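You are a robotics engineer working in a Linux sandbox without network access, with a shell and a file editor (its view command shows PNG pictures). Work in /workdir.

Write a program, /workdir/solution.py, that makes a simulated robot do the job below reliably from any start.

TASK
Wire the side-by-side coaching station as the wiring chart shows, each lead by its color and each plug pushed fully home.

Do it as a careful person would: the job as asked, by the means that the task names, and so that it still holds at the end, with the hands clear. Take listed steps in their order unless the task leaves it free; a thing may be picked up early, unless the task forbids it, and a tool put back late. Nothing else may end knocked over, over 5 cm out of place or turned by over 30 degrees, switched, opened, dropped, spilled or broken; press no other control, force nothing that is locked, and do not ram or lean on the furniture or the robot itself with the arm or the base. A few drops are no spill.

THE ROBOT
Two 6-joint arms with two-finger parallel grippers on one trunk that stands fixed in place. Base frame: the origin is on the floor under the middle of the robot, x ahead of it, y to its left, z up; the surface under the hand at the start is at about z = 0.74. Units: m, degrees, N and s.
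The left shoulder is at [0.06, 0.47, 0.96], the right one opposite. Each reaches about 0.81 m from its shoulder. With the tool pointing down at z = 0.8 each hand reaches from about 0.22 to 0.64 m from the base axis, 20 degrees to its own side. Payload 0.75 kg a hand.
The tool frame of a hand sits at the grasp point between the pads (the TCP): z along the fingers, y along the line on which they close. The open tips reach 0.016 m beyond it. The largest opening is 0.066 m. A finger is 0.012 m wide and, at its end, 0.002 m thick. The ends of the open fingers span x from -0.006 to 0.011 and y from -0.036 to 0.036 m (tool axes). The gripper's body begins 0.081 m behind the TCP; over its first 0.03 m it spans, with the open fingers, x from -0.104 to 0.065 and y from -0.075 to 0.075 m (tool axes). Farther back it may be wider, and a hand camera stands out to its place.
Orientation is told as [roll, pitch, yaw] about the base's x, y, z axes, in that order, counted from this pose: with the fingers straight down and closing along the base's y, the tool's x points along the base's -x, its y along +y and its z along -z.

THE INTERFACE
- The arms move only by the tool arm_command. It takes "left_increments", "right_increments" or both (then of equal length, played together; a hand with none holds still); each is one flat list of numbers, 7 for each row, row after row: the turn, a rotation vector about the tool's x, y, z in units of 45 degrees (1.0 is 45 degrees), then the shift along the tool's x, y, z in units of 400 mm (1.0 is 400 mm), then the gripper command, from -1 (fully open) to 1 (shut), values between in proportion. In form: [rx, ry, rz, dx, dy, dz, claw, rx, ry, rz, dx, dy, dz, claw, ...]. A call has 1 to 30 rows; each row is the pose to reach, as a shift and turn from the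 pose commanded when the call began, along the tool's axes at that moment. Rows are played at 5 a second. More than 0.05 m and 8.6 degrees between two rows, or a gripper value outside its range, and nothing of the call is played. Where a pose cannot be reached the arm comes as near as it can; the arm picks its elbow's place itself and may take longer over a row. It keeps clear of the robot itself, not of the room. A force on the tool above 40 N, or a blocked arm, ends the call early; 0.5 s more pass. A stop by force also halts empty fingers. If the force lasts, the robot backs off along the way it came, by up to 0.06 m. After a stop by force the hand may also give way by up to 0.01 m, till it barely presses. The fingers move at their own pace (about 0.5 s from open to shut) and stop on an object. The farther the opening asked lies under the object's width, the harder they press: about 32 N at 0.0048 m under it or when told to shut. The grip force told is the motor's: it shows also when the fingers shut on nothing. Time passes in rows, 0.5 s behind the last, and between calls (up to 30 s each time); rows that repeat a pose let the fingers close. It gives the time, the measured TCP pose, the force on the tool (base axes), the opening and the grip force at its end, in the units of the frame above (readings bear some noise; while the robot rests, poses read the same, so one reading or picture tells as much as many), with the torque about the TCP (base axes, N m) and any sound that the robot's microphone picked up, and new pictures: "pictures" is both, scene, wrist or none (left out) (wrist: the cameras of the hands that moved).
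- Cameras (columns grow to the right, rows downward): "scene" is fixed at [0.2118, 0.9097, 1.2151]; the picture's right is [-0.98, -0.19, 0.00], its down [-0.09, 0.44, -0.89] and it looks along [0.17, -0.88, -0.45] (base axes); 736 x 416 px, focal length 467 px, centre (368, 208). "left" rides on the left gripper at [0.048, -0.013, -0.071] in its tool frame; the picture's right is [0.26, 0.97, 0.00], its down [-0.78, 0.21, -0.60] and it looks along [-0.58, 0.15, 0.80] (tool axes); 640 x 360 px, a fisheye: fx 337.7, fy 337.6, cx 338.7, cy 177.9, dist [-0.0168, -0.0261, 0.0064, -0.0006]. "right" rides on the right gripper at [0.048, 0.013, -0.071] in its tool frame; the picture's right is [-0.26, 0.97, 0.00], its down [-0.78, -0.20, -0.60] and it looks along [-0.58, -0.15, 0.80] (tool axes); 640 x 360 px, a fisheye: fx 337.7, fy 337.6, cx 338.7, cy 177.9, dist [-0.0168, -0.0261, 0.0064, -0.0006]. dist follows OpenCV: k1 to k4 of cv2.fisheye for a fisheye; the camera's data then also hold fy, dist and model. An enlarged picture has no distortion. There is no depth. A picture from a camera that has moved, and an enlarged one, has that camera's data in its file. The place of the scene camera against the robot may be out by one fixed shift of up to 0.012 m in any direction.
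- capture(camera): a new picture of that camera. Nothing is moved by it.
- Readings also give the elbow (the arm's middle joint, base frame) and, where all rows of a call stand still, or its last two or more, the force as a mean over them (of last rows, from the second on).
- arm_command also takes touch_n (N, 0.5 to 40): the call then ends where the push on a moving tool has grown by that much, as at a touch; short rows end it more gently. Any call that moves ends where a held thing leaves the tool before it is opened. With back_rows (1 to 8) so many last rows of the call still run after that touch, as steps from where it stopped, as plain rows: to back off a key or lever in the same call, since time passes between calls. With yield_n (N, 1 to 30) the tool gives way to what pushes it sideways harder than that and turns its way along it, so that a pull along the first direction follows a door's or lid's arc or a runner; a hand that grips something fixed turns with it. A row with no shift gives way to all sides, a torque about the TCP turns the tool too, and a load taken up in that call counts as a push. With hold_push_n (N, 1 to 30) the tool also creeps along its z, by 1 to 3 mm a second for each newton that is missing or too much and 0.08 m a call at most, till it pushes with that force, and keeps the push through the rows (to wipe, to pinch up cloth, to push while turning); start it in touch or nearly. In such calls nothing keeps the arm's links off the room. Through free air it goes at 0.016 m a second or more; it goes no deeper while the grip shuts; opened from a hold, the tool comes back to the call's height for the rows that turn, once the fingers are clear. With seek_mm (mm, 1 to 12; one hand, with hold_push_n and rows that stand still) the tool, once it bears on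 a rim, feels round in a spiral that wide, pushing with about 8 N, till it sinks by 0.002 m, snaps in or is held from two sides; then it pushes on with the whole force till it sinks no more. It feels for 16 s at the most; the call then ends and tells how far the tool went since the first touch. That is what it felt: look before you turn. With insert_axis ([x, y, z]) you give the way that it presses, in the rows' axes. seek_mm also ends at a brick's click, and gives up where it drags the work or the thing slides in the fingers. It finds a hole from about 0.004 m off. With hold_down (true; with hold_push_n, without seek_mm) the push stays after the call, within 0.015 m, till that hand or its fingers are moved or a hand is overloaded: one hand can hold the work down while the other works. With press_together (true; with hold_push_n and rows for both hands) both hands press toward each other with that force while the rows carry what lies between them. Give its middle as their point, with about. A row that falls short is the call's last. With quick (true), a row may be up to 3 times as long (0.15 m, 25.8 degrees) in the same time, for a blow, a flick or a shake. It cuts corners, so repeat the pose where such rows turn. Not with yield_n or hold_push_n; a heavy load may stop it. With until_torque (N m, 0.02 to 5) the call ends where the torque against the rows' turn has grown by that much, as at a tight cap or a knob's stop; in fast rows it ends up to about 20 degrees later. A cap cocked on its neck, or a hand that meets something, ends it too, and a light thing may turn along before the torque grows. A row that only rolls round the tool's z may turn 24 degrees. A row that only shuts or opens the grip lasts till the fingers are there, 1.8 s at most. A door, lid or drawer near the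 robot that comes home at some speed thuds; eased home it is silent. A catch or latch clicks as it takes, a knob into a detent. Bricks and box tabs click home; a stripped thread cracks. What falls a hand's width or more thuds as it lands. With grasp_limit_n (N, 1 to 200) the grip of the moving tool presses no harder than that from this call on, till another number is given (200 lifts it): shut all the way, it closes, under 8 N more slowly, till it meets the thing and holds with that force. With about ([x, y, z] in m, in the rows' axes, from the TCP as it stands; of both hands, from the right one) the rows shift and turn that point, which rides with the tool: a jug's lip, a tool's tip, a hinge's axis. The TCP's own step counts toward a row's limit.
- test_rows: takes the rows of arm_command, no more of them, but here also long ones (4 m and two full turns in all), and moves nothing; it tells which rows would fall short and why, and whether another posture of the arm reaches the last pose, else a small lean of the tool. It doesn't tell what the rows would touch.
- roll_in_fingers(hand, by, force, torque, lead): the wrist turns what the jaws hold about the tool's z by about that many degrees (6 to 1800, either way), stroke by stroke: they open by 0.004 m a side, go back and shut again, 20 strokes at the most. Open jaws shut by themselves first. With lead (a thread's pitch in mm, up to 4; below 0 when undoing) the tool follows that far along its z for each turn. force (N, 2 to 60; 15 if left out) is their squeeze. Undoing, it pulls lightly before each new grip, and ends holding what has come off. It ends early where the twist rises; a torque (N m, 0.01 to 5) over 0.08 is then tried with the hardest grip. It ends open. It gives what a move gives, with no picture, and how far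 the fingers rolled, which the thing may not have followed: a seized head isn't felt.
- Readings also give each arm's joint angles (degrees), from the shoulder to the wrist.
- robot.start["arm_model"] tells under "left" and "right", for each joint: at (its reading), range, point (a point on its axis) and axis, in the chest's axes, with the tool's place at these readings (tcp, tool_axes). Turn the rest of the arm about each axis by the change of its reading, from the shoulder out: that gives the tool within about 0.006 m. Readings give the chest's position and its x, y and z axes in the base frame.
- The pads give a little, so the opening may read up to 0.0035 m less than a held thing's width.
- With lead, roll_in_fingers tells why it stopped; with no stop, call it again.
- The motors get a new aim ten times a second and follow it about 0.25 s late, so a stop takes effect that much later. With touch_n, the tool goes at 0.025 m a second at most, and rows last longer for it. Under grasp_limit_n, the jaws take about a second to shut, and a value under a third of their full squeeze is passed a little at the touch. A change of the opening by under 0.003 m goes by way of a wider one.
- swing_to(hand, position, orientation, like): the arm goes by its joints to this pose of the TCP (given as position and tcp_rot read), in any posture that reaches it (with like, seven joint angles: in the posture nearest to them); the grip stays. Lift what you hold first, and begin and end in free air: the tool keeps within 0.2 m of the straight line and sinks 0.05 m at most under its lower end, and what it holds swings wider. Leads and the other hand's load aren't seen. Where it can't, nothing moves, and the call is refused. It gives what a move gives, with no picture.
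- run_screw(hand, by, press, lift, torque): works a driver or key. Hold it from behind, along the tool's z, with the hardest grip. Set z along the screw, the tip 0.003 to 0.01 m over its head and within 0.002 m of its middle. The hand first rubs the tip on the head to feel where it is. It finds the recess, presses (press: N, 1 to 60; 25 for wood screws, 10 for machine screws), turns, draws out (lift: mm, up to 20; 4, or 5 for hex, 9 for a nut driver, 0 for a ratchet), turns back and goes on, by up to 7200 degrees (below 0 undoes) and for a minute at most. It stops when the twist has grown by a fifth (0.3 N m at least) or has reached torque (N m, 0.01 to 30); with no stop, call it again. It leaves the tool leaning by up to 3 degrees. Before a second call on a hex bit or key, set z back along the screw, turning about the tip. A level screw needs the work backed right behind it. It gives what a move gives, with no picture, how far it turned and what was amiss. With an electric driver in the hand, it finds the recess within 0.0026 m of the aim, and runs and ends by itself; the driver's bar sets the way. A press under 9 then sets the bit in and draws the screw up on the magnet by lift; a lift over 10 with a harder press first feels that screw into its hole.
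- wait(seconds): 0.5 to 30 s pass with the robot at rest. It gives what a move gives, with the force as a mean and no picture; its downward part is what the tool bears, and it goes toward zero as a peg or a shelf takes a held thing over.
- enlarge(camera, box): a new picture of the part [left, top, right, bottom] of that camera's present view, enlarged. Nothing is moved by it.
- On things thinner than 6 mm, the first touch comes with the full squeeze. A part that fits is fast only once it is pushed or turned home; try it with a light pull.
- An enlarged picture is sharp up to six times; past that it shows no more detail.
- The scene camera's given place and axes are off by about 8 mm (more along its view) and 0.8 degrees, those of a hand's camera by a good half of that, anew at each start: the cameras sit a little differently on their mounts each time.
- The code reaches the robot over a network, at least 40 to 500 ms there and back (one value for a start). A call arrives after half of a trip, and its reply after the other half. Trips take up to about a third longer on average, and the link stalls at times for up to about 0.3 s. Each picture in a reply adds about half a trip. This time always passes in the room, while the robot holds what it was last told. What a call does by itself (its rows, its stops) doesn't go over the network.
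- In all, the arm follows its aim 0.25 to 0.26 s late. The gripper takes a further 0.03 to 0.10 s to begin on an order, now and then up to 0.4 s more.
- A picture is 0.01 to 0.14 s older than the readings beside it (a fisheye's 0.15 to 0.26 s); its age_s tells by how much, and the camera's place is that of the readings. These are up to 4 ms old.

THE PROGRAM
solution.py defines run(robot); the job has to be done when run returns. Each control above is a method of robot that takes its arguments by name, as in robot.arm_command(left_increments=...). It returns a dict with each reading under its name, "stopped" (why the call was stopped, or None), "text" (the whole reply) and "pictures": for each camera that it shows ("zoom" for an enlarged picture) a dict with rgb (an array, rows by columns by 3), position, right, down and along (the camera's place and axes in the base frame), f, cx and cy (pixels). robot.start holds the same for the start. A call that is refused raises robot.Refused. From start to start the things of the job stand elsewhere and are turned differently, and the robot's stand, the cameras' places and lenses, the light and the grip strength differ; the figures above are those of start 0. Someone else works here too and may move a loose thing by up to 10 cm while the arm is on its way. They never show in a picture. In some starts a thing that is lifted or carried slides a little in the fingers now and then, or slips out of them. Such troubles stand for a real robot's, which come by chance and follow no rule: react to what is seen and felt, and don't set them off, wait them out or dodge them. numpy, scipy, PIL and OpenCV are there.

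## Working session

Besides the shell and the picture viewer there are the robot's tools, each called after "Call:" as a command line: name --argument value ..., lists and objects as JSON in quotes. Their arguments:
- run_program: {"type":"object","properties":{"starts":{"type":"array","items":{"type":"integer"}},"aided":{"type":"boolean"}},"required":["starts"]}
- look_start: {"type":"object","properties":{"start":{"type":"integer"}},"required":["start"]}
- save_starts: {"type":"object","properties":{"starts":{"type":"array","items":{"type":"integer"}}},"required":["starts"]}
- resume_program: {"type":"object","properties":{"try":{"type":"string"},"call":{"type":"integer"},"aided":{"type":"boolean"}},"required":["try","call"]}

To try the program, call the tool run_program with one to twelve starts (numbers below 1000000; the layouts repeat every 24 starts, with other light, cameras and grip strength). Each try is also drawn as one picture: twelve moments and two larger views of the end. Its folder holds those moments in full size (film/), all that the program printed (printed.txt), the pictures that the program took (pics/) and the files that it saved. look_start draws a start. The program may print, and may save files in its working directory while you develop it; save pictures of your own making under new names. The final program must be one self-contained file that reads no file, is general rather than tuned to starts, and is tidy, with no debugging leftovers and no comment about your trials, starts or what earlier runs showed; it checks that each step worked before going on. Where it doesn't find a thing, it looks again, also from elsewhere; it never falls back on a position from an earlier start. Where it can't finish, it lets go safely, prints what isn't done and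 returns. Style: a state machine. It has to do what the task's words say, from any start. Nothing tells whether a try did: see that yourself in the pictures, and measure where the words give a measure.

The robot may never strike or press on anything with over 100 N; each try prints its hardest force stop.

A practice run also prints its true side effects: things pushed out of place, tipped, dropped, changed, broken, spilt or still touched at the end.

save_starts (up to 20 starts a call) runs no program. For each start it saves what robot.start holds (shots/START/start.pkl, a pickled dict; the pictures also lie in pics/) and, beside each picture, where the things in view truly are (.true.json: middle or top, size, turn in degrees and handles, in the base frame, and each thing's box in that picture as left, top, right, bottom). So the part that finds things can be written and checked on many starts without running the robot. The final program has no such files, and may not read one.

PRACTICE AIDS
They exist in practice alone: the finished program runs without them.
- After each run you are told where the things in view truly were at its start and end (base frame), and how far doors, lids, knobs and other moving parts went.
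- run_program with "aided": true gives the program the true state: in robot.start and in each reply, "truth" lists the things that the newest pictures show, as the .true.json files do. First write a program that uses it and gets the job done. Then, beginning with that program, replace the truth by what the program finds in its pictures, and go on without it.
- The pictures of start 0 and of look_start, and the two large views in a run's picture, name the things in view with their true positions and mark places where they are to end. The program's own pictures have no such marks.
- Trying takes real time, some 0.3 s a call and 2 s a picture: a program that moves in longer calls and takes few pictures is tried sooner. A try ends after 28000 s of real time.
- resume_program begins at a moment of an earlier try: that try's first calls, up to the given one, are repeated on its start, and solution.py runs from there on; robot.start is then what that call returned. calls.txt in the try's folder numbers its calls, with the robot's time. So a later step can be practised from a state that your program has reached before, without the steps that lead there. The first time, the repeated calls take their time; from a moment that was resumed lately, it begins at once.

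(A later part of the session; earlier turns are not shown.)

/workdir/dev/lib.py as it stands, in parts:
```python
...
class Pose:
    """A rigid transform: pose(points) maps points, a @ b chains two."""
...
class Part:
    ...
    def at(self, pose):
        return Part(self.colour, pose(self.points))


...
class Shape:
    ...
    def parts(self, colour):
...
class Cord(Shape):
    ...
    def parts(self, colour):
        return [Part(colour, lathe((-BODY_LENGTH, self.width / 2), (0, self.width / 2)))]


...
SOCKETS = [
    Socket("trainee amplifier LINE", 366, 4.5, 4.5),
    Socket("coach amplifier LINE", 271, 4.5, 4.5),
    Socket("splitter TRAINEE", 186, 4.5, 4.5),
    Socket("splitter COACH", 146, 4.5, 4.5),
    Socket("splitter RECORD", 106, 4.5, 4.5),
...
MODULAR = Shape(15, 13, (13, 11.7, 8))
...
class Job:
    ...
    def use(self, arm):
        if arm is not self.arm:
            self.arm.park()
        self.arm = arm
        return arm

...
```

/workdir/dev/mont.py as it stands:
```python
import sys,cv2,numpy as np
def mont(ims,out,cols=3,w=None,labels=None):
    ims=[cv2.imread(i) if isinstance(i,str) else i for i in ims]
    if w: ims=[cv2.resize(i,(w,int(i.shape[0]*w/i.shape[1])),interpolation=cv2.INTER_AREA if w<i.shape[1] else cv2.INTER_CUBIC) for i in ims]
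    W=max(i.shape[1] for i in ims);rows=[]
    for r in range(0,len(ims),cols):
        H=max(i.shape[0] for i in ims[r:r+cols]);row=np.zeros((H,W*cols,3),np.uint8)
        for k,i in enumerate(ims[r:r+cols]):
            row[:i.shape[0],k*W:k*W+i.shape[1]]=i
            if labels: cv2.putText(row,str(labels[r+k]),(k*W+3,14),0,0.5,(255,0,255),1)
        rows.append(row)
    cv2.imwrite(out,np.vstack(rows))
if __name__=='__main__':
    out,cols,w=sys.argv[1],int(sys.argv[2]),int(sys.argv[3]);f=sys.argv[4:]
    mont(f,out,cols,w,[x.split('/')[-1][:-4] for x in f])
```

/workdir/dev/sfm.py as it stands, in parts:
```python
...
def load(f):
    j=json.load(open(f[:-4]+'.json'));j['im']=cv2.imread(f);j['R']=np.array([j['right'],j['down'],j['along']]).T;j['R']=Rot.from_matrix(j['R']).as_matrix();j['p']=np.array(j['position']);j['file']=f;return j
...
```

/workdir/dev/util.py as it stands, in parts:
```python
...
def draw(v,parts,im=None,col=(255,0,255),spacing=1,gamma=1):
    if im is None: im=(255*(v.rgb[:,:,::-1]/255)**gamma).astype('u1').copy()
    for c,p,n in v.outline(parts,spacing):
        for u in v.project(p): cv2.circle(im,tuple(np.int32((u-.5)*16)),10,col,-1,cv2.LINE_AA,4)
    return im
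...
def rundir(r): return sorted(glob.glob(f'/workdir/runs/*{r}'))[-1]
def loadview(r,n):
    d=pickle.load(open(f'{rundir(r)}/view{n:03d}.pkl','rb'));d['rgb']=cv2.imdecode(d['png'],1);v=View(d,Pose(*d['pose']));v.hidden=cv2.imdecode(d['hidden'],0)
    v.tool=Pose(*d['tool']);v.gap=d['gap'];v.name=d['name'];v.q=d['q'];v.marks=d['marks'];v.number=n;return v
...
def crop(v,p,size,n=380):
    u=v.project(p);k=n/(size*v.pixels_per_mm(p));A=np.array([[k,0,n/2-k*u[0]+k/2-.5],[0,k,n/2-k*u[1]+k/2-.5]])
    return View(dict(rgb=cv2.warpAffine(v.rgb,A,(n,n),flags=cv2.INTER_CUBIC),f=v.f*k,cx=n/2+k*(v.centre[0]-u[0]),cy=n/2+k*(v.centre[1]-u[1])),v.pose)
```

View /workdir/v/a.png

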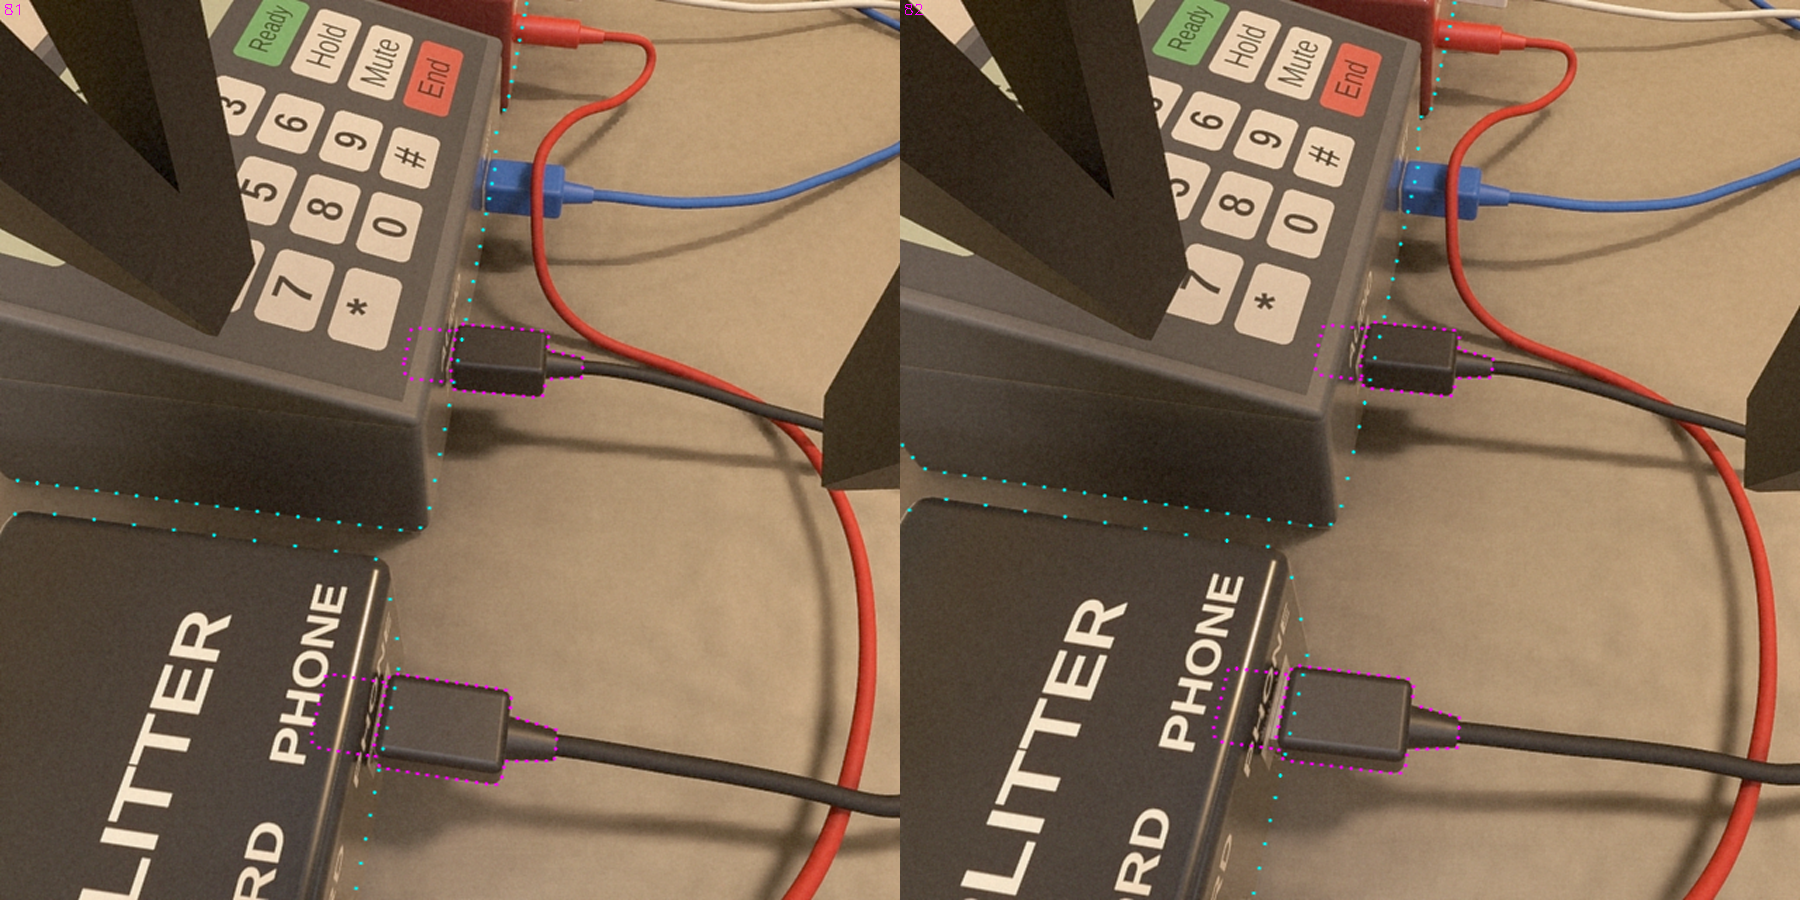

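```bash
cd /workdir/dev; cat util.py; sed -n 1,280p ../src/20_view.py
```

```text
import sys;sys.path.insert(0,'/workdir/dev')
from lib import *
import lib,pickle,glob,json,time
from mont import mont
np.set_printoptions(precision=2,suppress=True,linewidth=200)
def loadpic(f):
    j=json.load(open(f[:-4]+'.json'));j['rgb']=cv2.imread(f)[:,:,::-1].copy();return j
def campose(j): return Pose(Rotation.from_matrix(np.array([j['right'],j['down'],j['along']]).T).as_matrix(),np.array(j['position'])*1000)
MOUNT={'left':Pose(Rotation.from_matrix(np.array([[.256,.967,0],[-.775,.206,-.597],[-.577,.153,.802]]).T).as_matrix(),(48,-13,-71)),
 'right':Pose(Rotation.from_matrix(np.array([[-.256,.967,0],[-.775,-.206,-.597],[-.577,-.153,.802]]).T).as_matrix(),(48,13,-71))}
def draw(v,parts,im=None,col=(255,0,255),spacing=1,gamma=1):
    if im is None: im=(255*(v.rgb[:,:,::-1]/255)**gamma).astype('u1').copy()
    for c,p,n in v.outline(parts,spacing):
        for u in v.project(p): cv2.circle(im,tuple(np.int32((u-.5)*16)),10,col,-1,cv2.LINE_AA,4)
    return im
ST={0:(-.72,474.81,-14.83),17:(-1.01,579.58,30.16),21:(.03,430.31,36.85),8:(.09,483.96,-112.55),9:(-.2,529.04,38.52),6:(.37,582.14,41.86)}
def station(s): return Pose(turn(ST[s][0]*DEG*Z),(*ST[s][1:],740.2))
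def true_plugs(s):
    o={}
    for c in ('scene','left','right'):
        for t in json.load(open(f'/workdir/shots/{s%24}/pics/000_{c}.true.json'))['things']:
            if 'plug' in t['name']: o[tuple(t['centre'])]=t
    return list(o.values())
def rundir(r): return sorted(glob.glob(f'/workdir/runs/*{r}'))[-1]
def loadview(r,n):
    d=pickle.load(open(f'{rundir(r)}/view{n:03d}.pkl','rb'));d['rgb']=cv2.imdecode(d['png'],1);v=View(d,Pose(*d['pose']));v.hidden=cv2.imdecode(d['hidden'],0)
    v.tool=Pose(*d['tool']);v.gap=d['gap'];v.name=d['name'];v.q=d['q'];v.marks=d['marks'];v.number=n;return v
def loadtrace(r):
    o=[]
    with open(rundir(r)+'/trace.pkl','rb') as f:
        while f.peek(1): o.append(pickle.load(f))
    return o
def crop(v,p,size,n=380):
    u=v.project(p);k=n/(size*v.pixels_per_mm(p));A=np.array([[k,0,n/2-k*u[0]+k/2-.5],[0,k,n/2-k*u[1]+k/2-.5]])
    return View(dict(rgb=cv2.warpAffine(v.rgb,A,(n,n),flags=cv2.INTER_CUBIC),f=v.f*k,cx=n/2+k*(v.centre[0]-u[0]),cy=n/2+k*(v.centre[1]-u[1])),v.pose)
# ---------------------------------------------------------------- pictures

# The mix of red, green and blue that is high on each colour once the table is made grey.
COLOUR_MIX = {"green": (-1, 1, 0), "red": (1, -1, 0), "yellow": (0.3, 0.5, -0.8), "blue": (-0.6, 0, 0.6),
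              "black": (-0.4, -0.4, 0), "white": (0, 0.3, 0.7), "metal": (0, 0.4, 0.6)}


def ramp(value, low, high):
    return np.clip((value - low) / (high - low), 0, 1)


def sample(image, uv, outside=0.0):
    """The image's values at pixel places of any array shape."""
    flat = np.asarray(uv, np.float32).reshape(-1, 2) - 0.5
    rows = np.resize(flat, (len(flat) // 1024 + 1, 1024, 2))
    values = cv2.remap(image, rows, None, cv2.INTER_LINEAR, borderValue=(outside,) * 4)
    return values.reshape(-1, *image.shape[2:])[:len(flat)].reshape(uv.shape[:-1] + image.shape[2:])


def doubled(u, v):
    """Vectors at twice the angle of these, which makes opposite ones alike."""
    return np.stack([u * u - v * v, 2 * u * v], axis=-1)


def colour_map(image, colour):
    """How much (0 to 1) each pixel of an image, in which the table reads 1, is of that colour."""
    r, g, b = np.moveaxis(np.log(image + 0.05), -1, 0)
    if colour == "green":
        return ramp(g - r, 0.2, 0.5) * ramp(g - b, -0.15, 0.05)
    if colour == "red":
        return ramp(r - g, 0.3, 0.6)
    if colour == "yellow":
        return ramp(g - b, 0.3, 0.65) * ramp(abs(r - g - 0.1), 0.45, 0.3) * ramp(r, -0.7, -0.4)
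    if colour == "blue":
        return ramp(b - r, 0.6, 1.0) * ramp(b - g, 0.1, 0.3)
    plain = ramp(abs(r - g + 0.05), 0.45, 0.25)
    if colour == "black":
        return ramp(r, -0.28, -0.62) * plain * ramp(b - r, 0.95, 0.65)
    return ramp(b, 0.1, 0.35) * ramp(g, -0.1, 0.1) * plain * ramp(b - r, 0.85, 0.6)


def remembered(method):
    """Has a view's method work out each of its maps only once."""
    def recall(view, key):
        if (method, key) not in view.maps:
            view.maps[method, key] = method(view, key)
        return view.maps[method, key]
    return recall


class View:
    """An undistorted picture with its camera's pose. `hidden` marks the robot in it, `built` the devices."""

    def __init__(self, picture, pose):
        self.rgb, self.pose, self.f = picture["rgb"], pose, picture["f"]
        self.centre = np.array([picture["cx"], picture["cy"]])
        self.hidden = self.built = np.zeros(self.rgb.shape[:2], np.uint8)
        self.maps = {}

    @cached_property
    def bare(self):
        """The pixels that may show the bare table."""
        r, g, b = np.moveaxis(cv2.blur(self.rgb, (3, 3)) + np.float32(1), -1, 0)
        return (r > 1.05 * g) & (r < 1.45 * g) & (b > 0.5 * g) & (b < 0.92 * g) & (g > 60) & (self.hidden | self.built == 0)

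    @cached_property
    def image(self):
        """The picture divided by the table's colour."""
        table = np.median(self.rgb[self.bare][::7], axis=0) if self.bare.sum() > 3000 else (165, 140, 100)
        return self.rgb / np.float32(table)

    @cached_property
    def even(self):
        """The image with the light on the table evened out."""
        light = self.image[..., 0]
        table = np.float32(self.bare & (light > 0.55) & (abs(self.image[..., 2] - light) < 0.15 * light))
        total, count = (abs(cv2.stackBlur(layer, (121, 121))) + 0.01 for layer in (light * table, table))
        return cv2.GaussianBlur(self.image, (0, 0), 0.7) * (count / total)[..., None]

    @remembered
    def slopes(self, blur):
        """How steeply the shade changes at each pixel, and which way: as a unit vector at twice that angle."""
        shade = cv2.GaussianBlur(np.log(self.image + 0.15), (0, 0), blur)
        dx, dy = cv2.Sobel(shade, -1, 1, 0) / 8, cv2.Sobel(shade, -1, 0, 1) / 8
        ways = doubled(dx, dy).sum(axis=2)
        return np.linalg.norm(ways, axis=2) ** 0.5, unit(ways)

    @remembered
    def crisp_edges(self, width):
        strength, way = self.slopes(1.2)
        crisp = np.maximum(strength - cv2.GaussianBlur(strength, (0, 0), 2.5) - 0.3 * np.median(strength), 0) * (self.hidden == 0)
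        return cv2.GaussianBlur(way * (crisp / (crisp + 0.012))[..., None], (0, 0), width) * (width + 0.5)

    @cached_property
    def soft_edges(self):
        strength, way = self.slopes(1.2)
        return cv2.GaussianBlur(way * ((self.hidden == 0) * strength ** 2 / (strength ** 2 + 0.0004))[..., None], (0, 0), 1.5)

    @remembered
    def likeness(self, colour):
        return np.float32(colour_map(self.even, colour))

    @remembered
    def tone(self, colour):
        """A map that steps up into a thing of that colour, in light and in shade."""
        if colour == "white":
            return 0.4 * self.likeness(colour) + 1.5 * np.log(np.minimum(self.even[..., 2], 1.5 * self.even[..., 0]) + 0.05)
        if colour == "black":
            return 0.4 * self.likeness(colour) - 0.9 * np.log(self.even[..., 0] + 0.05)
        return self.likeness(colour)

    def project(self, points):
        local = self.pose.inv(points)
        return local[..., :2] / np.maximum(local[..., 2:], 1.0) * self.f + self.centre

    def pixels_per_mm(self, points):
        return self.f / np.maximum(self.pose.inv(points)[..., 2], 1.0)

    def apart(self, first, second):
        """How far apart two points seem from here."""
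        return np.linalg.norm(self.project(first) - self.project(second)) / self.pixels_per_mm(first)

    def shows(self, points):
        return sample(self.hidden, self.project(points), 255) == 0

    def shows_well(self, points):
        """Which of these places on the table are in plain sight, near enough and not seen too flat."""
        detail = self.pixels_per_mm(points) * unit(self.pose.p - points)[..., 2]
        return (sample(self.hidden | self.built, self.project(points), 255) == 0) & (detail > 0.85)

    def hull(self, points):
        """Indices of the points that form the convex outline, and their pixel places."""
        uv = self.project(points)
        order = cv2.convexHull(uv.astype(np.float32), returnPoints=False).ravel()
        return order, uv[order]

    def cover(self, parts, margin):
        """A mask of what the parts cover, and `margin` mm round it."""
        mask = np.zeros_like(self.hidden)
        for part in parts:
            if self.pose.inv(part.points)[:, 2].max() > 1.0:
                corners = np.int32(np.clip(self.hull(part.points)[1], -30000, 30000))
                width = 2 * margin * self.pixels_per_mm(part.points).min()
                cv2.fillConvexPoly(mask, corners, 255)
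                cv2.polylines(mask, [corners], True, 255, int(np.clip(width, 1, 200)))
        return mask

    def on_level(self, uv, height):
        """The points at this height above the table that show at these pixels."""
        rays = np.c_[(uv - self.centre) / self.f, np.ones(len(uv))] @ self.pose.R.T
        return self.pose.p + rays * (height - self.pose.p[2]) / np.minimum(rays[:, 2:], -1e-3)

    def outline(self, parts, spacing):
        """For each part, its visible outline: points, and outward normals in the picture."""
        hulls = [self.hull(part.points) for part in parts]
        sides = [unit(np.roll(uv, -1, axis=0) - uv)[:, ::-1] * (1, -1) for _, uv in hulls]
        distances = [np.linalg.norm(part.points.mean(axis=0) - self.pose.p) for part in parts]
        for i, (part, (order, _)) in enumerate(zip(parts, hulls)):
            corners = part.points[np.r_[order, order[0]]]
            if self.pose.inv(corners)[:, 2].min() < 5.0:
                continue
            scale = self.pixels_per_mm(corners.mean(axis=0))
            run = np.r_[0, np.cumsum(np.linalg.norm(np.diff(self.project(corners), axis=0), axis=1))]
            marks = np.arange(0.5 * spacing * scale, run[-1], spacing * scale)
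            points = np.stack([np.interp(marks, run, corners[:, k]) for k in range(3)], axis=1)
            normals = sides[i][np.searchsorted(run, marks) - 1]
            keep = self.shows(points)
            for j, (_, uv) in enumerate(hulls):
                if j != i and (distances[j] < distances[i] or "metal" not in (part.colour, parts[j].colour)):
                    beyond = self.project(points) @ sides[j].T - np.sum(uv * sides[j], axis=1)
                    keep &= beyond.max(axis=1) > 0.3 * scale
            if keep.any():
                yield part.colour, points[keep], normals[keep]

    def planes(self, uv, normals):
        """The planes through the camera that show as lines through uv with these normals."""
        tilt = -np.sum((uv - self.centre) * normals, axis=1) / self.f
        across = unit(np.c_[normals, tilt]) @ self.pose.R.T
        return np.c_[across, across @ self.pose.p]

    def edge_clues(self, parts, spacing, reach):
        """Rows (point, plane, weight): each outline point lies in the plane of the edge found by it."""
        clues = [np.zeros((0, 8))]
        for colour, points, normals in self.outline(parts, spacing):
            span = max(reach * self.pixels_per_mm(points).mean(), 2.5)
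            step = max(0.5, span / 20)
            offsets = np.arange(-np.ceil(span / step) - 4, np.ceil(span / step) + 5) * step
            uv = self.project(points)
            lines = uv[:, None] + offsets[:, None] * normals[:, None]
            beside = normals[:, None, ::-1] * (1, -1)
            strips = np.mean([sample(self.image, lines + k * beside) for k in (-2, -1, 0, 1, 2)], axis=0)
            slope = -ndimage.gaussian_filter1d(strips @ COLOUR_MIX[colour], 1.5, axis=1, order=1)
            if colour == "metal":
                slope = abs(slope)
            slope *= 1 - ndimage.maximum_filter1d(sample(self.hidden, lines, 255), 9, axis=1) / 255
            slope /= strips.mean(axis=(1, 2))[:, None] + 0.2
            crest = (slope >= np.roll(slope, 1, 1)) & (slope > np.roll(slope, -1, 1)) & (abs(offsets) <= span)
            score = np.sqrt(np.maximum(slope, 0)) * crest * np.exp(-0.7 * (offsets / span) ** 2)
            rows, best = np.arange(len(uv)), np.clip(score.argmax(axis=1), 1, len(offsets) - 2)
            before, peak, after = (slope[rows, best + k] for k in (-1, 0, 1))
            found = offsets[best] + step * 0.5 * (after - before) / np.maximum(2 * peak - before - after, 1e-6)
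            weight = ramp(peak, 0.005, 0.025) * crest[rows, best]
            found = np.where(weight > 0, found, 0)
            clues.append(np.c_[points, self.planes(uv + found[:, None] * normals, normals), weight])
        return np.vstack(clues)


def misfit(clues):
    return np.sum(clues[:, :3] * clues[:, 3:6], axis=1) - clues[:, 6]


def solve_pose(clues, pose, prior, sigma, noise):
    """Moves a thing, whose points the clues give at `pose`, onto their planes: (pose, covariance)."""
    local, across = pose.inv(clues[:, :3]), clues[:, 3:6]
    for loose in (4, 2, 1, 1, 1):
        miss = np.sum(pose(local) * across, axis=1) - clues[:, 6]
        weight = clues[:, 7] / (1 + (miss / (2 * noise * loose)) ** 2) ** 2 / (3 * noise) ** 2
        slopes = np.c_[np.cross(local, across @ pose.R), across @ pose.R]
        covariance = np.linalg.inv(slopes.T * weight @ slopes + np.diag(sigma ** -2))
        pose = pose.moved(covariance @ (pose.step_to(prior) / sigma ** 2 - slopes.T @ (weight * miss)))
    return pose, covariance


class Match:
    """Scores steps from a pose: each part's colour inside its outline and not outside, and edges along it."""

    def __init__(self, view, parts, pose, depths, spacing):
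        self.view, self.pose, self.colours = view, pose, []
        points, normals = [np.zeros((0, 3))], [np.zeros((0, 2))]
        for colour, rim, across in view.outline([part.at(pose) for part in parts], spacing):
            points.append(rim)
            normals.append(across)
            if colour != "metal":
                out = view.planes(view.project(rim), across)[:, :3]
                inner, outer = (pose.inv(np.vstack([rim + side * d * out for d in depths])) for side in (-1, 1))
                self.colours.append((colour, inner, outer))
        self.rim, self.ways, self.layers = pose.inv(np.vstack(points)), doubled(*np.vstack(normals).T), len(depths)
        self.edges = view.crisp_edges(int(np.clip(0.6 * depths[0] * view.pixels_per_mm(pose.p), 1, 8)))
        self.full_marks = 2 * max(len(self.rim), 12)

    def contrast(self, colour, inner, outer):
        return sample(self.view.likeness(colour), inner) - sample(self.view.likeness(colour), outer)

    def marks(self, pixels):
        total = np.sum(np.minimum(np.sum(sample(self.edges, pixels(self.rim)) * self.ways, axis=2), 1), axis=1)
        for colour, *pair in self.colours:
            inner, outer = map(pixels, pair)
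            seen = sample(self.view.hidden, inner, 255) | sample(self.view.hidden, outer, 255) == 0
            total += np.sum(self.contrast(colour, inner, outer) * seen, axis=1) / self.layers
        return total

    def scores(self, steps):
        turns = np.swapaxes(turn(steps[:, :3]), 1, 2)
        return self.marks(lambda points: self.view.project(self.pose(points @ turns + steps[:, None, 3:]))) / self.full_marks

    def search(self, sigma, tries, shrinks=(0.4, 0.3, 0.2, 0.12, 0.07, 0.04), leash=0.0):
        """The best pose that a narrowing random search finds, and its score. A step of one sigma costs `leash`."""
        def rated(steps):
            return self.scores(steps) - leash * np.linalg.norm(steps / (sigma + 1e-9), axis=1)

        random = np.random.default_rng(0)
        steps = random.normal(size=(tries, 6)) * sigma
        for shrink in shrinks:
            best = steps[np.argsort(-rated(steps))[:10]]
            near = np.repeat(best, max(tries // 80, 6), axis=0)
            steps = np.vstack([best, near + random.normal(size=near.shape) * sigma * shrink])
        scores = rated(steps)
        return self.pose.moved(steps[scores.argmax()]), scores.max()


def fit_pose(views, parts, pose, prior, sigma, reaches, spacing):
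    """Fits a thing's outline to the edges in the views: (pose, covariance, share of outline found)."""
    for reach in reaches:
        placed = [part.at(pose) for part in parts]
        clues = np.vstack([view.edge_clues(placed, spacing, reach) for view in views])
        pose, covariance = solve_pose(clues, pose, prior, sigma, reach / 6)
    found = np.sum(np.minimum(2 * clues[:, 7], 1) * (abs(misfit(clues)) < reach / 2))
    return pose, covariance, found / max(len(clues), 10)
```

```bash
cd /workdir; for r in runs/02[23]_start*; do awk -v r=$r '/ view /{v=$4} / seat /{ if ($0 ~ /PHONE|AUDIO/ && $0 ~ /\[-[1-9]/) print r, v, $0}' $r/log.txt; done; grep -c "== press" runs/02[23]_start*/log.txt | grep -v ":0"
```

```text
runs/022_start72 70  554.6 seat 0.69 [-1.33 -0.43 -0.72] console AUDIO
runs/022_start72 70  554.6 seat 0.61 [-1.34 -0.24 -0.57] splitter PHONE
runs/022_start72 71  589.0 seat 0.52 [-1.48 -0.27 -0.52] splitter PHONE
runs/022_start79 75  603.5 seat 0.66 [-1.52 -0.62 -0.51] console AUDIO
runs/022_start79 75  603.5 seat 0.55 [-1.32 -0.27 -0.63] splitter PHONE
runs/022_start81 69  558.8 seat 0.68 [-1.74 -0.28 -0.83] console AUDIO
runs/022_start81 69  558.8 seat 0.61 [-1.54 -0.12 -0.66] splitter PHONE
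runs/022_start81 70  594.5 seat 0.59 [-1.32  0.45 -0.46] splitter PHONE
runs/022_start91 77  575.8 seat 0.7 [-1.48 -0.33 -0.4 ] console AUDIO
runs/022_start91 78  578.2 seat 0.72 [-1.49 -0.02 -0.21] console AUDIO
runs/023_start93 81  712.7 seat 0.6 [-1.23 -0.67 -0.49] console AUDIO
runs/023_start93 81  712.7 seat 0.57 [-1.11 -0.17 -0.68] splitter PHONE
runs/023_start93 82  749.4 seat 0.54 [-1.1  -0.31 -0.85] splitter PHONE
runs/022_start72/log.txt:2
runs/022_start75/log.txt:1
runs/022_start79/log.txt:1
runs/022_start81/log.txt:1
runs/022_start91/log.txt:1
runs/023_start93/log.txt:1
runs/023_start95/log.txt:2
```

```bash
cd /workdir/dev; cat > t14.py <<'E'
from util import *
S={s.name:s for s in SOCKETS}
L=[('022_start72',70),('022_start72',71),('022_start72',72),('022_start79',75),('022_start79',76),('022_start81',69),('022_start81',70),('023_start93',81),('023_start93',82)]
import re
for r in ('023_start92','023_start94','023_start97'):
    v=None
    for l in open(rundir(r)+'/log.txt'):
        if ' view ' in l: v=int(l.split()[3])
        if ' seat ' in l and 'PHONE' in l: L.append((r,v));break
ims=[];N=[]
for r,n in L:
    v=loadview(r,n);so=S['splitter PHONE'];c=crop(v,so.centre-15*X,64,440)
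    im=(255*(c.rgb[:,:,::-1]/255)**.6).astype('u1').copy()
    draw(c,[q.at(Pose(p=so.centre)) for q in MODULAR.parts('black')[:2]],im,(0,255,0),3)
    m=[p for col,R,p in v.marks if abs(p[1]-66)<5][0]
    ims.append(im[::-1,::-1].copy());N.append(f'{r[-5:]} {n} {m[0]:.2f}')
mont(ims,'/workdir/v/a.png',4,440,N)
E
python t14.py
```

```text
(no output)
```

View /workdir/v/a.png

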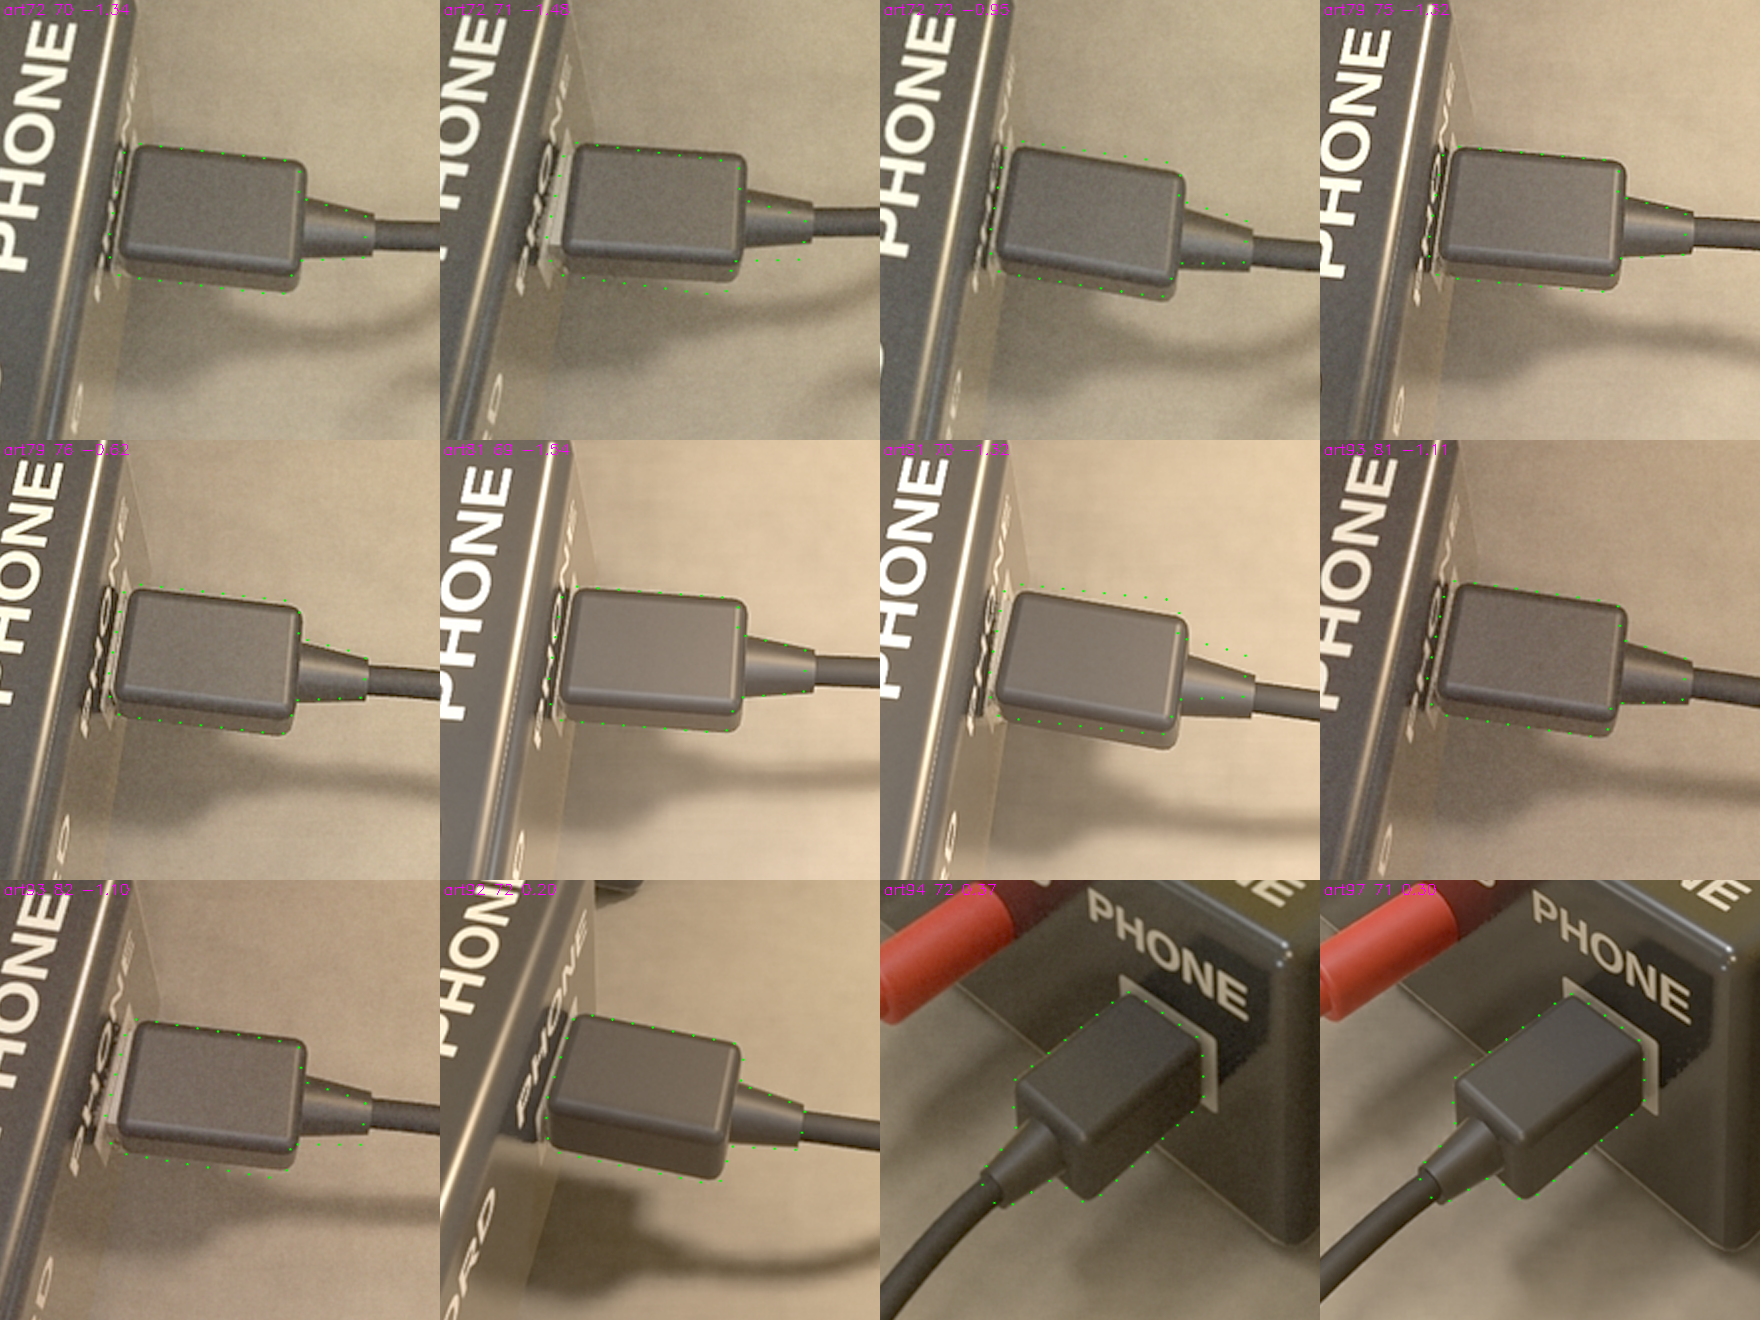

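```bash
cd /workdir/dev; cat > t15.py <<'E'
from util import *
import matplotlib; matplotlib.use('Agg')
E
cat > t15.py <<'E'
from util import *
import os
D=[]
for d in sorted(glob.glob('/workdir/runs/02[23]_start*')+glob.glob('/workdir/runs/01[5-9]_start*')):
    v=None;seen=set()
    if not os.path.exists(d+'/log.txt'): continue
    for l in open(d+'/log.txt'):
        if '== press' in l: break
        if ' view ' in l and '#' in l: v=int(l.split()[3])
        if ' seat ' in l and v not in seen:
            seen.add(v)
            try: p=pickle.load(open(f'{d}/view{v:03d}.pkl','rb'))
            except: continue
            for c,R,q in p['marks']: D.append((p['pose'][1][0],p['pose'][1][1]-q[1],p['pose'][1][2],q[0],q[1],c,d[-11:],v))
D.sort()
for lo,hi in ((-300,-140),(-140,-100),(-100,-70),(-70,-45),(-45,-32),(-32,-28),(-28,-25),(-25,-22),(-22,-15),(-15,50)):
    x=np.array([d[3] for d in D if lo<=d[0]<hi])
    if len(x): print(lo,hi,len(x),np.percentile(x,(0,5,25,50,75,95,100)).round(2))
pickle.dump(D,open('seat.pkl','wb'))
print([(round(d[0]),round(d[3],1),round(d[4]),d[6],d[7]) for d in D if abs(d[3]-.1)>.8 and d[0]<-32])
E
python t15.py; cat ../src/30_station.py
```

```text
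-140 -100 21 [-0.25 -0.19  0.06  0.25  0.37  0.45  0.66]
-100 -70 16 [-0.19 -0.04  0.12  0.2   0.21  0.29  0.4 ]
-45 -32 29 [-3.38 -3.02 -0.07  0.2   0.31  0.76  0.78]
-32 -28 45 [-2.81 -1.03 -0.08  0.16  0.34  0.52  1.62]
-28 -25 186 [-1.93 -0.67 -0.05  0.27  0.4   1.42  1.6 ]
-25 -22 159 [-5.52 -0.76 -0.06  0.26  0.6   1.34  2.91]
-22 -15 10 [-0.41 -0.38  0.04  0.32  0.83  1.1   1.31]
-15 50 6 [-2.04 -1.94 -1.42 -0.42  0.08  0.49  0.61]
[(-40, np.float64(-1.5), -24, '022_start91', 78), (-37, np.float64(-2.7), 145, '022_start75', 27), (-35, np.float64(-3.4), 271, '018_start34', 47), (-35, np.float64(-3.2), 271, '019_start34', 20), (-34, np.float64(-1.5), -24, '022_start91', 77), (-32, np.float64(-2.7), 65, '016_start67', 64)]
# ---------------------------------------------------------------- finding the station

def socket_pattern(socket, step):
    """A socket seen from the front: dark hole, grey bevel, pale rim, thin dark line, face."""
    half = np.array([socket.width, socket.height]) / 2
    y, z = np.meshgrid(*(np.arange(-n, n + 1) * step for n in np.ceil((half + 4.5) / step)))
    if socket.width == socket.height:
        out = np.hypot(y, z) - half[0]
    else:
        out = np.maximum(abs(y) - half[0], abs(z) - half[1])
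    shades = np.interp(out, (-0.2, 0.2, 0.6, 1.0, 2.7, 3.05, 3.4), (0.1, 0.65, 0.65, 1, 1, socket.face / 2, socket.face))
    return cv2.GaussianBlur(shades.astype(np.float32), (0, 0), 1.0)


def peak_of(scores):
    """The highest score and its place, in cells (column, row) from the middle."""
    inner = scores[1:-1, 1:-1]
    row, column = np.add(np.unravel_index(inner.argmax(), inner.shape), 1)
    trios = np.array([scores[row, column - 1:column + 2], scores[row - 1:row + 2, column]])
    fine = 0.5 * (trios[:, 2] - trios[:, 0]) / np.maximum(2 * trios[:, 1] - trios[:, 0] - trios[:, 2], 1e-6)
    return scores[row, column], (column, row) + np.clip(fine, -1, 1) - (np.array(scores.shape[::-1]) - 1) / 2


def correlation(patch, seen, pattern):
    """The normalised correlation of the pattern with the seen part of the patch, at each shift."""
    def total(image, weights):
        return cv2.matchTemplate(image * seen, weights, cv2.TM_CCORR)

    count = total(1, pattern ** 0) + 1e-3
    patch_mean, pattern_mean = total(patch, pattern ** 0) / count, total(1, pattern) / count
    patch_spread = total(patch ** 2, pattern ** 0) / count - patch_mean ** 2
    pattern_spread = total(1, pattern ** 2) / count - pattern_mean ** 2
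    shared = total(patch, pattern) / count - patch_mean * pattern_mean
    return shared / np.sqrt(abs(patch_spread * pattern_spread) + 1e-7) * ramp(count / pattern.size, 0.3, 0.5)


def find_socket(view, socket, reach):
    """Where on the front face the view shows this socket, or None if it is not seen empty."""
    step = 0.2
    pattern = socket_pattern(socket, step)
    cells = np.array(pattern.shape[::-1]) // 2 + int(reach / step) + 2
    y, z = np.meshgrid(*(np.arange(-n, n + 1) * step for n in cells))
    uv = view.project(socket.centre + y[..., None] * Y + z[..., None] * Z)
    seen = np.float32(sample(view.hidden, uv, 255) == 0)
    score, (dy, dz) = peak_of(correlation(sample(view.image, uv).min(axis=2), seen, pattern))
    return socket.centre + step * (dy * Y + dz * Z) if score > 0.8 else None


def socket_clues(view, reach):
    clues = [np.zeros((0, 8))]
    for socket in SOCKETS:
        place = find_socket(view, socket, reach) if view.shows(socket.centre + grid((0,), (-3, 3), (-3, 3))).any() else None
        if place is not None:
            planes = view.planes(view.project([place, place]), np.eye(2))
            clues.append(np.c_[[socket.centre] * 2, planes, (40, 40)])
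    return np.vstack(clues)


def locate_view(view, focus, sigma):
    """Corrects the view's pose, which is off by a step of about `sigma` at `focus`, against the devices.

    Returns the covariance of that step, or None if the devices were not found.
    """
    guess, frame, doubt = view.pose, Pose(p=focus), sigma[3:].max() + 150 * sigma[:3].max()
    if doubt > 3:
        found = Match(view, [part.at(frame.inv) for part in DEVICES], frame, (3, 9), 12).search(sigma, 3000)[0]
        view.pose = frame @ found.inv @ guess
    for reach in (5, 3.5, 2, 1.2, 0.8) if doubt > 1.5 else (2, 1.2, 0.8):
        edges, sockets = view.edge_clues(DEVICES, 3, reach), socket_clues(view, 1.5 * reach)
        prior = view.pose @ guess.inv @ frame
        found, covariance = solve_pose(np.vstack([edges, sockets]), frame, prior, 2 * sigma, reach / 5)
        view.pose = frame @ found.inv @ view.pose
    matched = np.sum((edges[:, 7] > 0.3) & (abs(misfit(edges)) < 0.5))
    note("      located", matched, len(edges), np.sum(abs(misfit(sockets)) < 0.5), len(sockets))  #DEV
    if matched + 3 * np.sum(abs(misfit(sockets)) < 0.5) > max(0.35 * len(edges), 14):
        return covariance
    view.pose = guess
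    return None


def find_station(picture):
    """The station's rough pose in the base frame, from a picture of the scene camera."""
    view = View(picture, camera_pose(picture))
    pose = Match(view, DEVICES, Pose(p=(520, 0, TABLE_HEIGHT)), (6, 20), 20).search(spread((0.3, 0.3, 7), (60, 60, 3)), 6000)[0]
    pose = Match(view, DEVICES, pose, (4, 10), 12).search(spread((0.5, 0.5, 2), (12, 20, 5)), 2000)[0]
    return Pose(turn(pose.heading * Z), np.r_[pose.p[:2], TABLE_HEIGHT])
```

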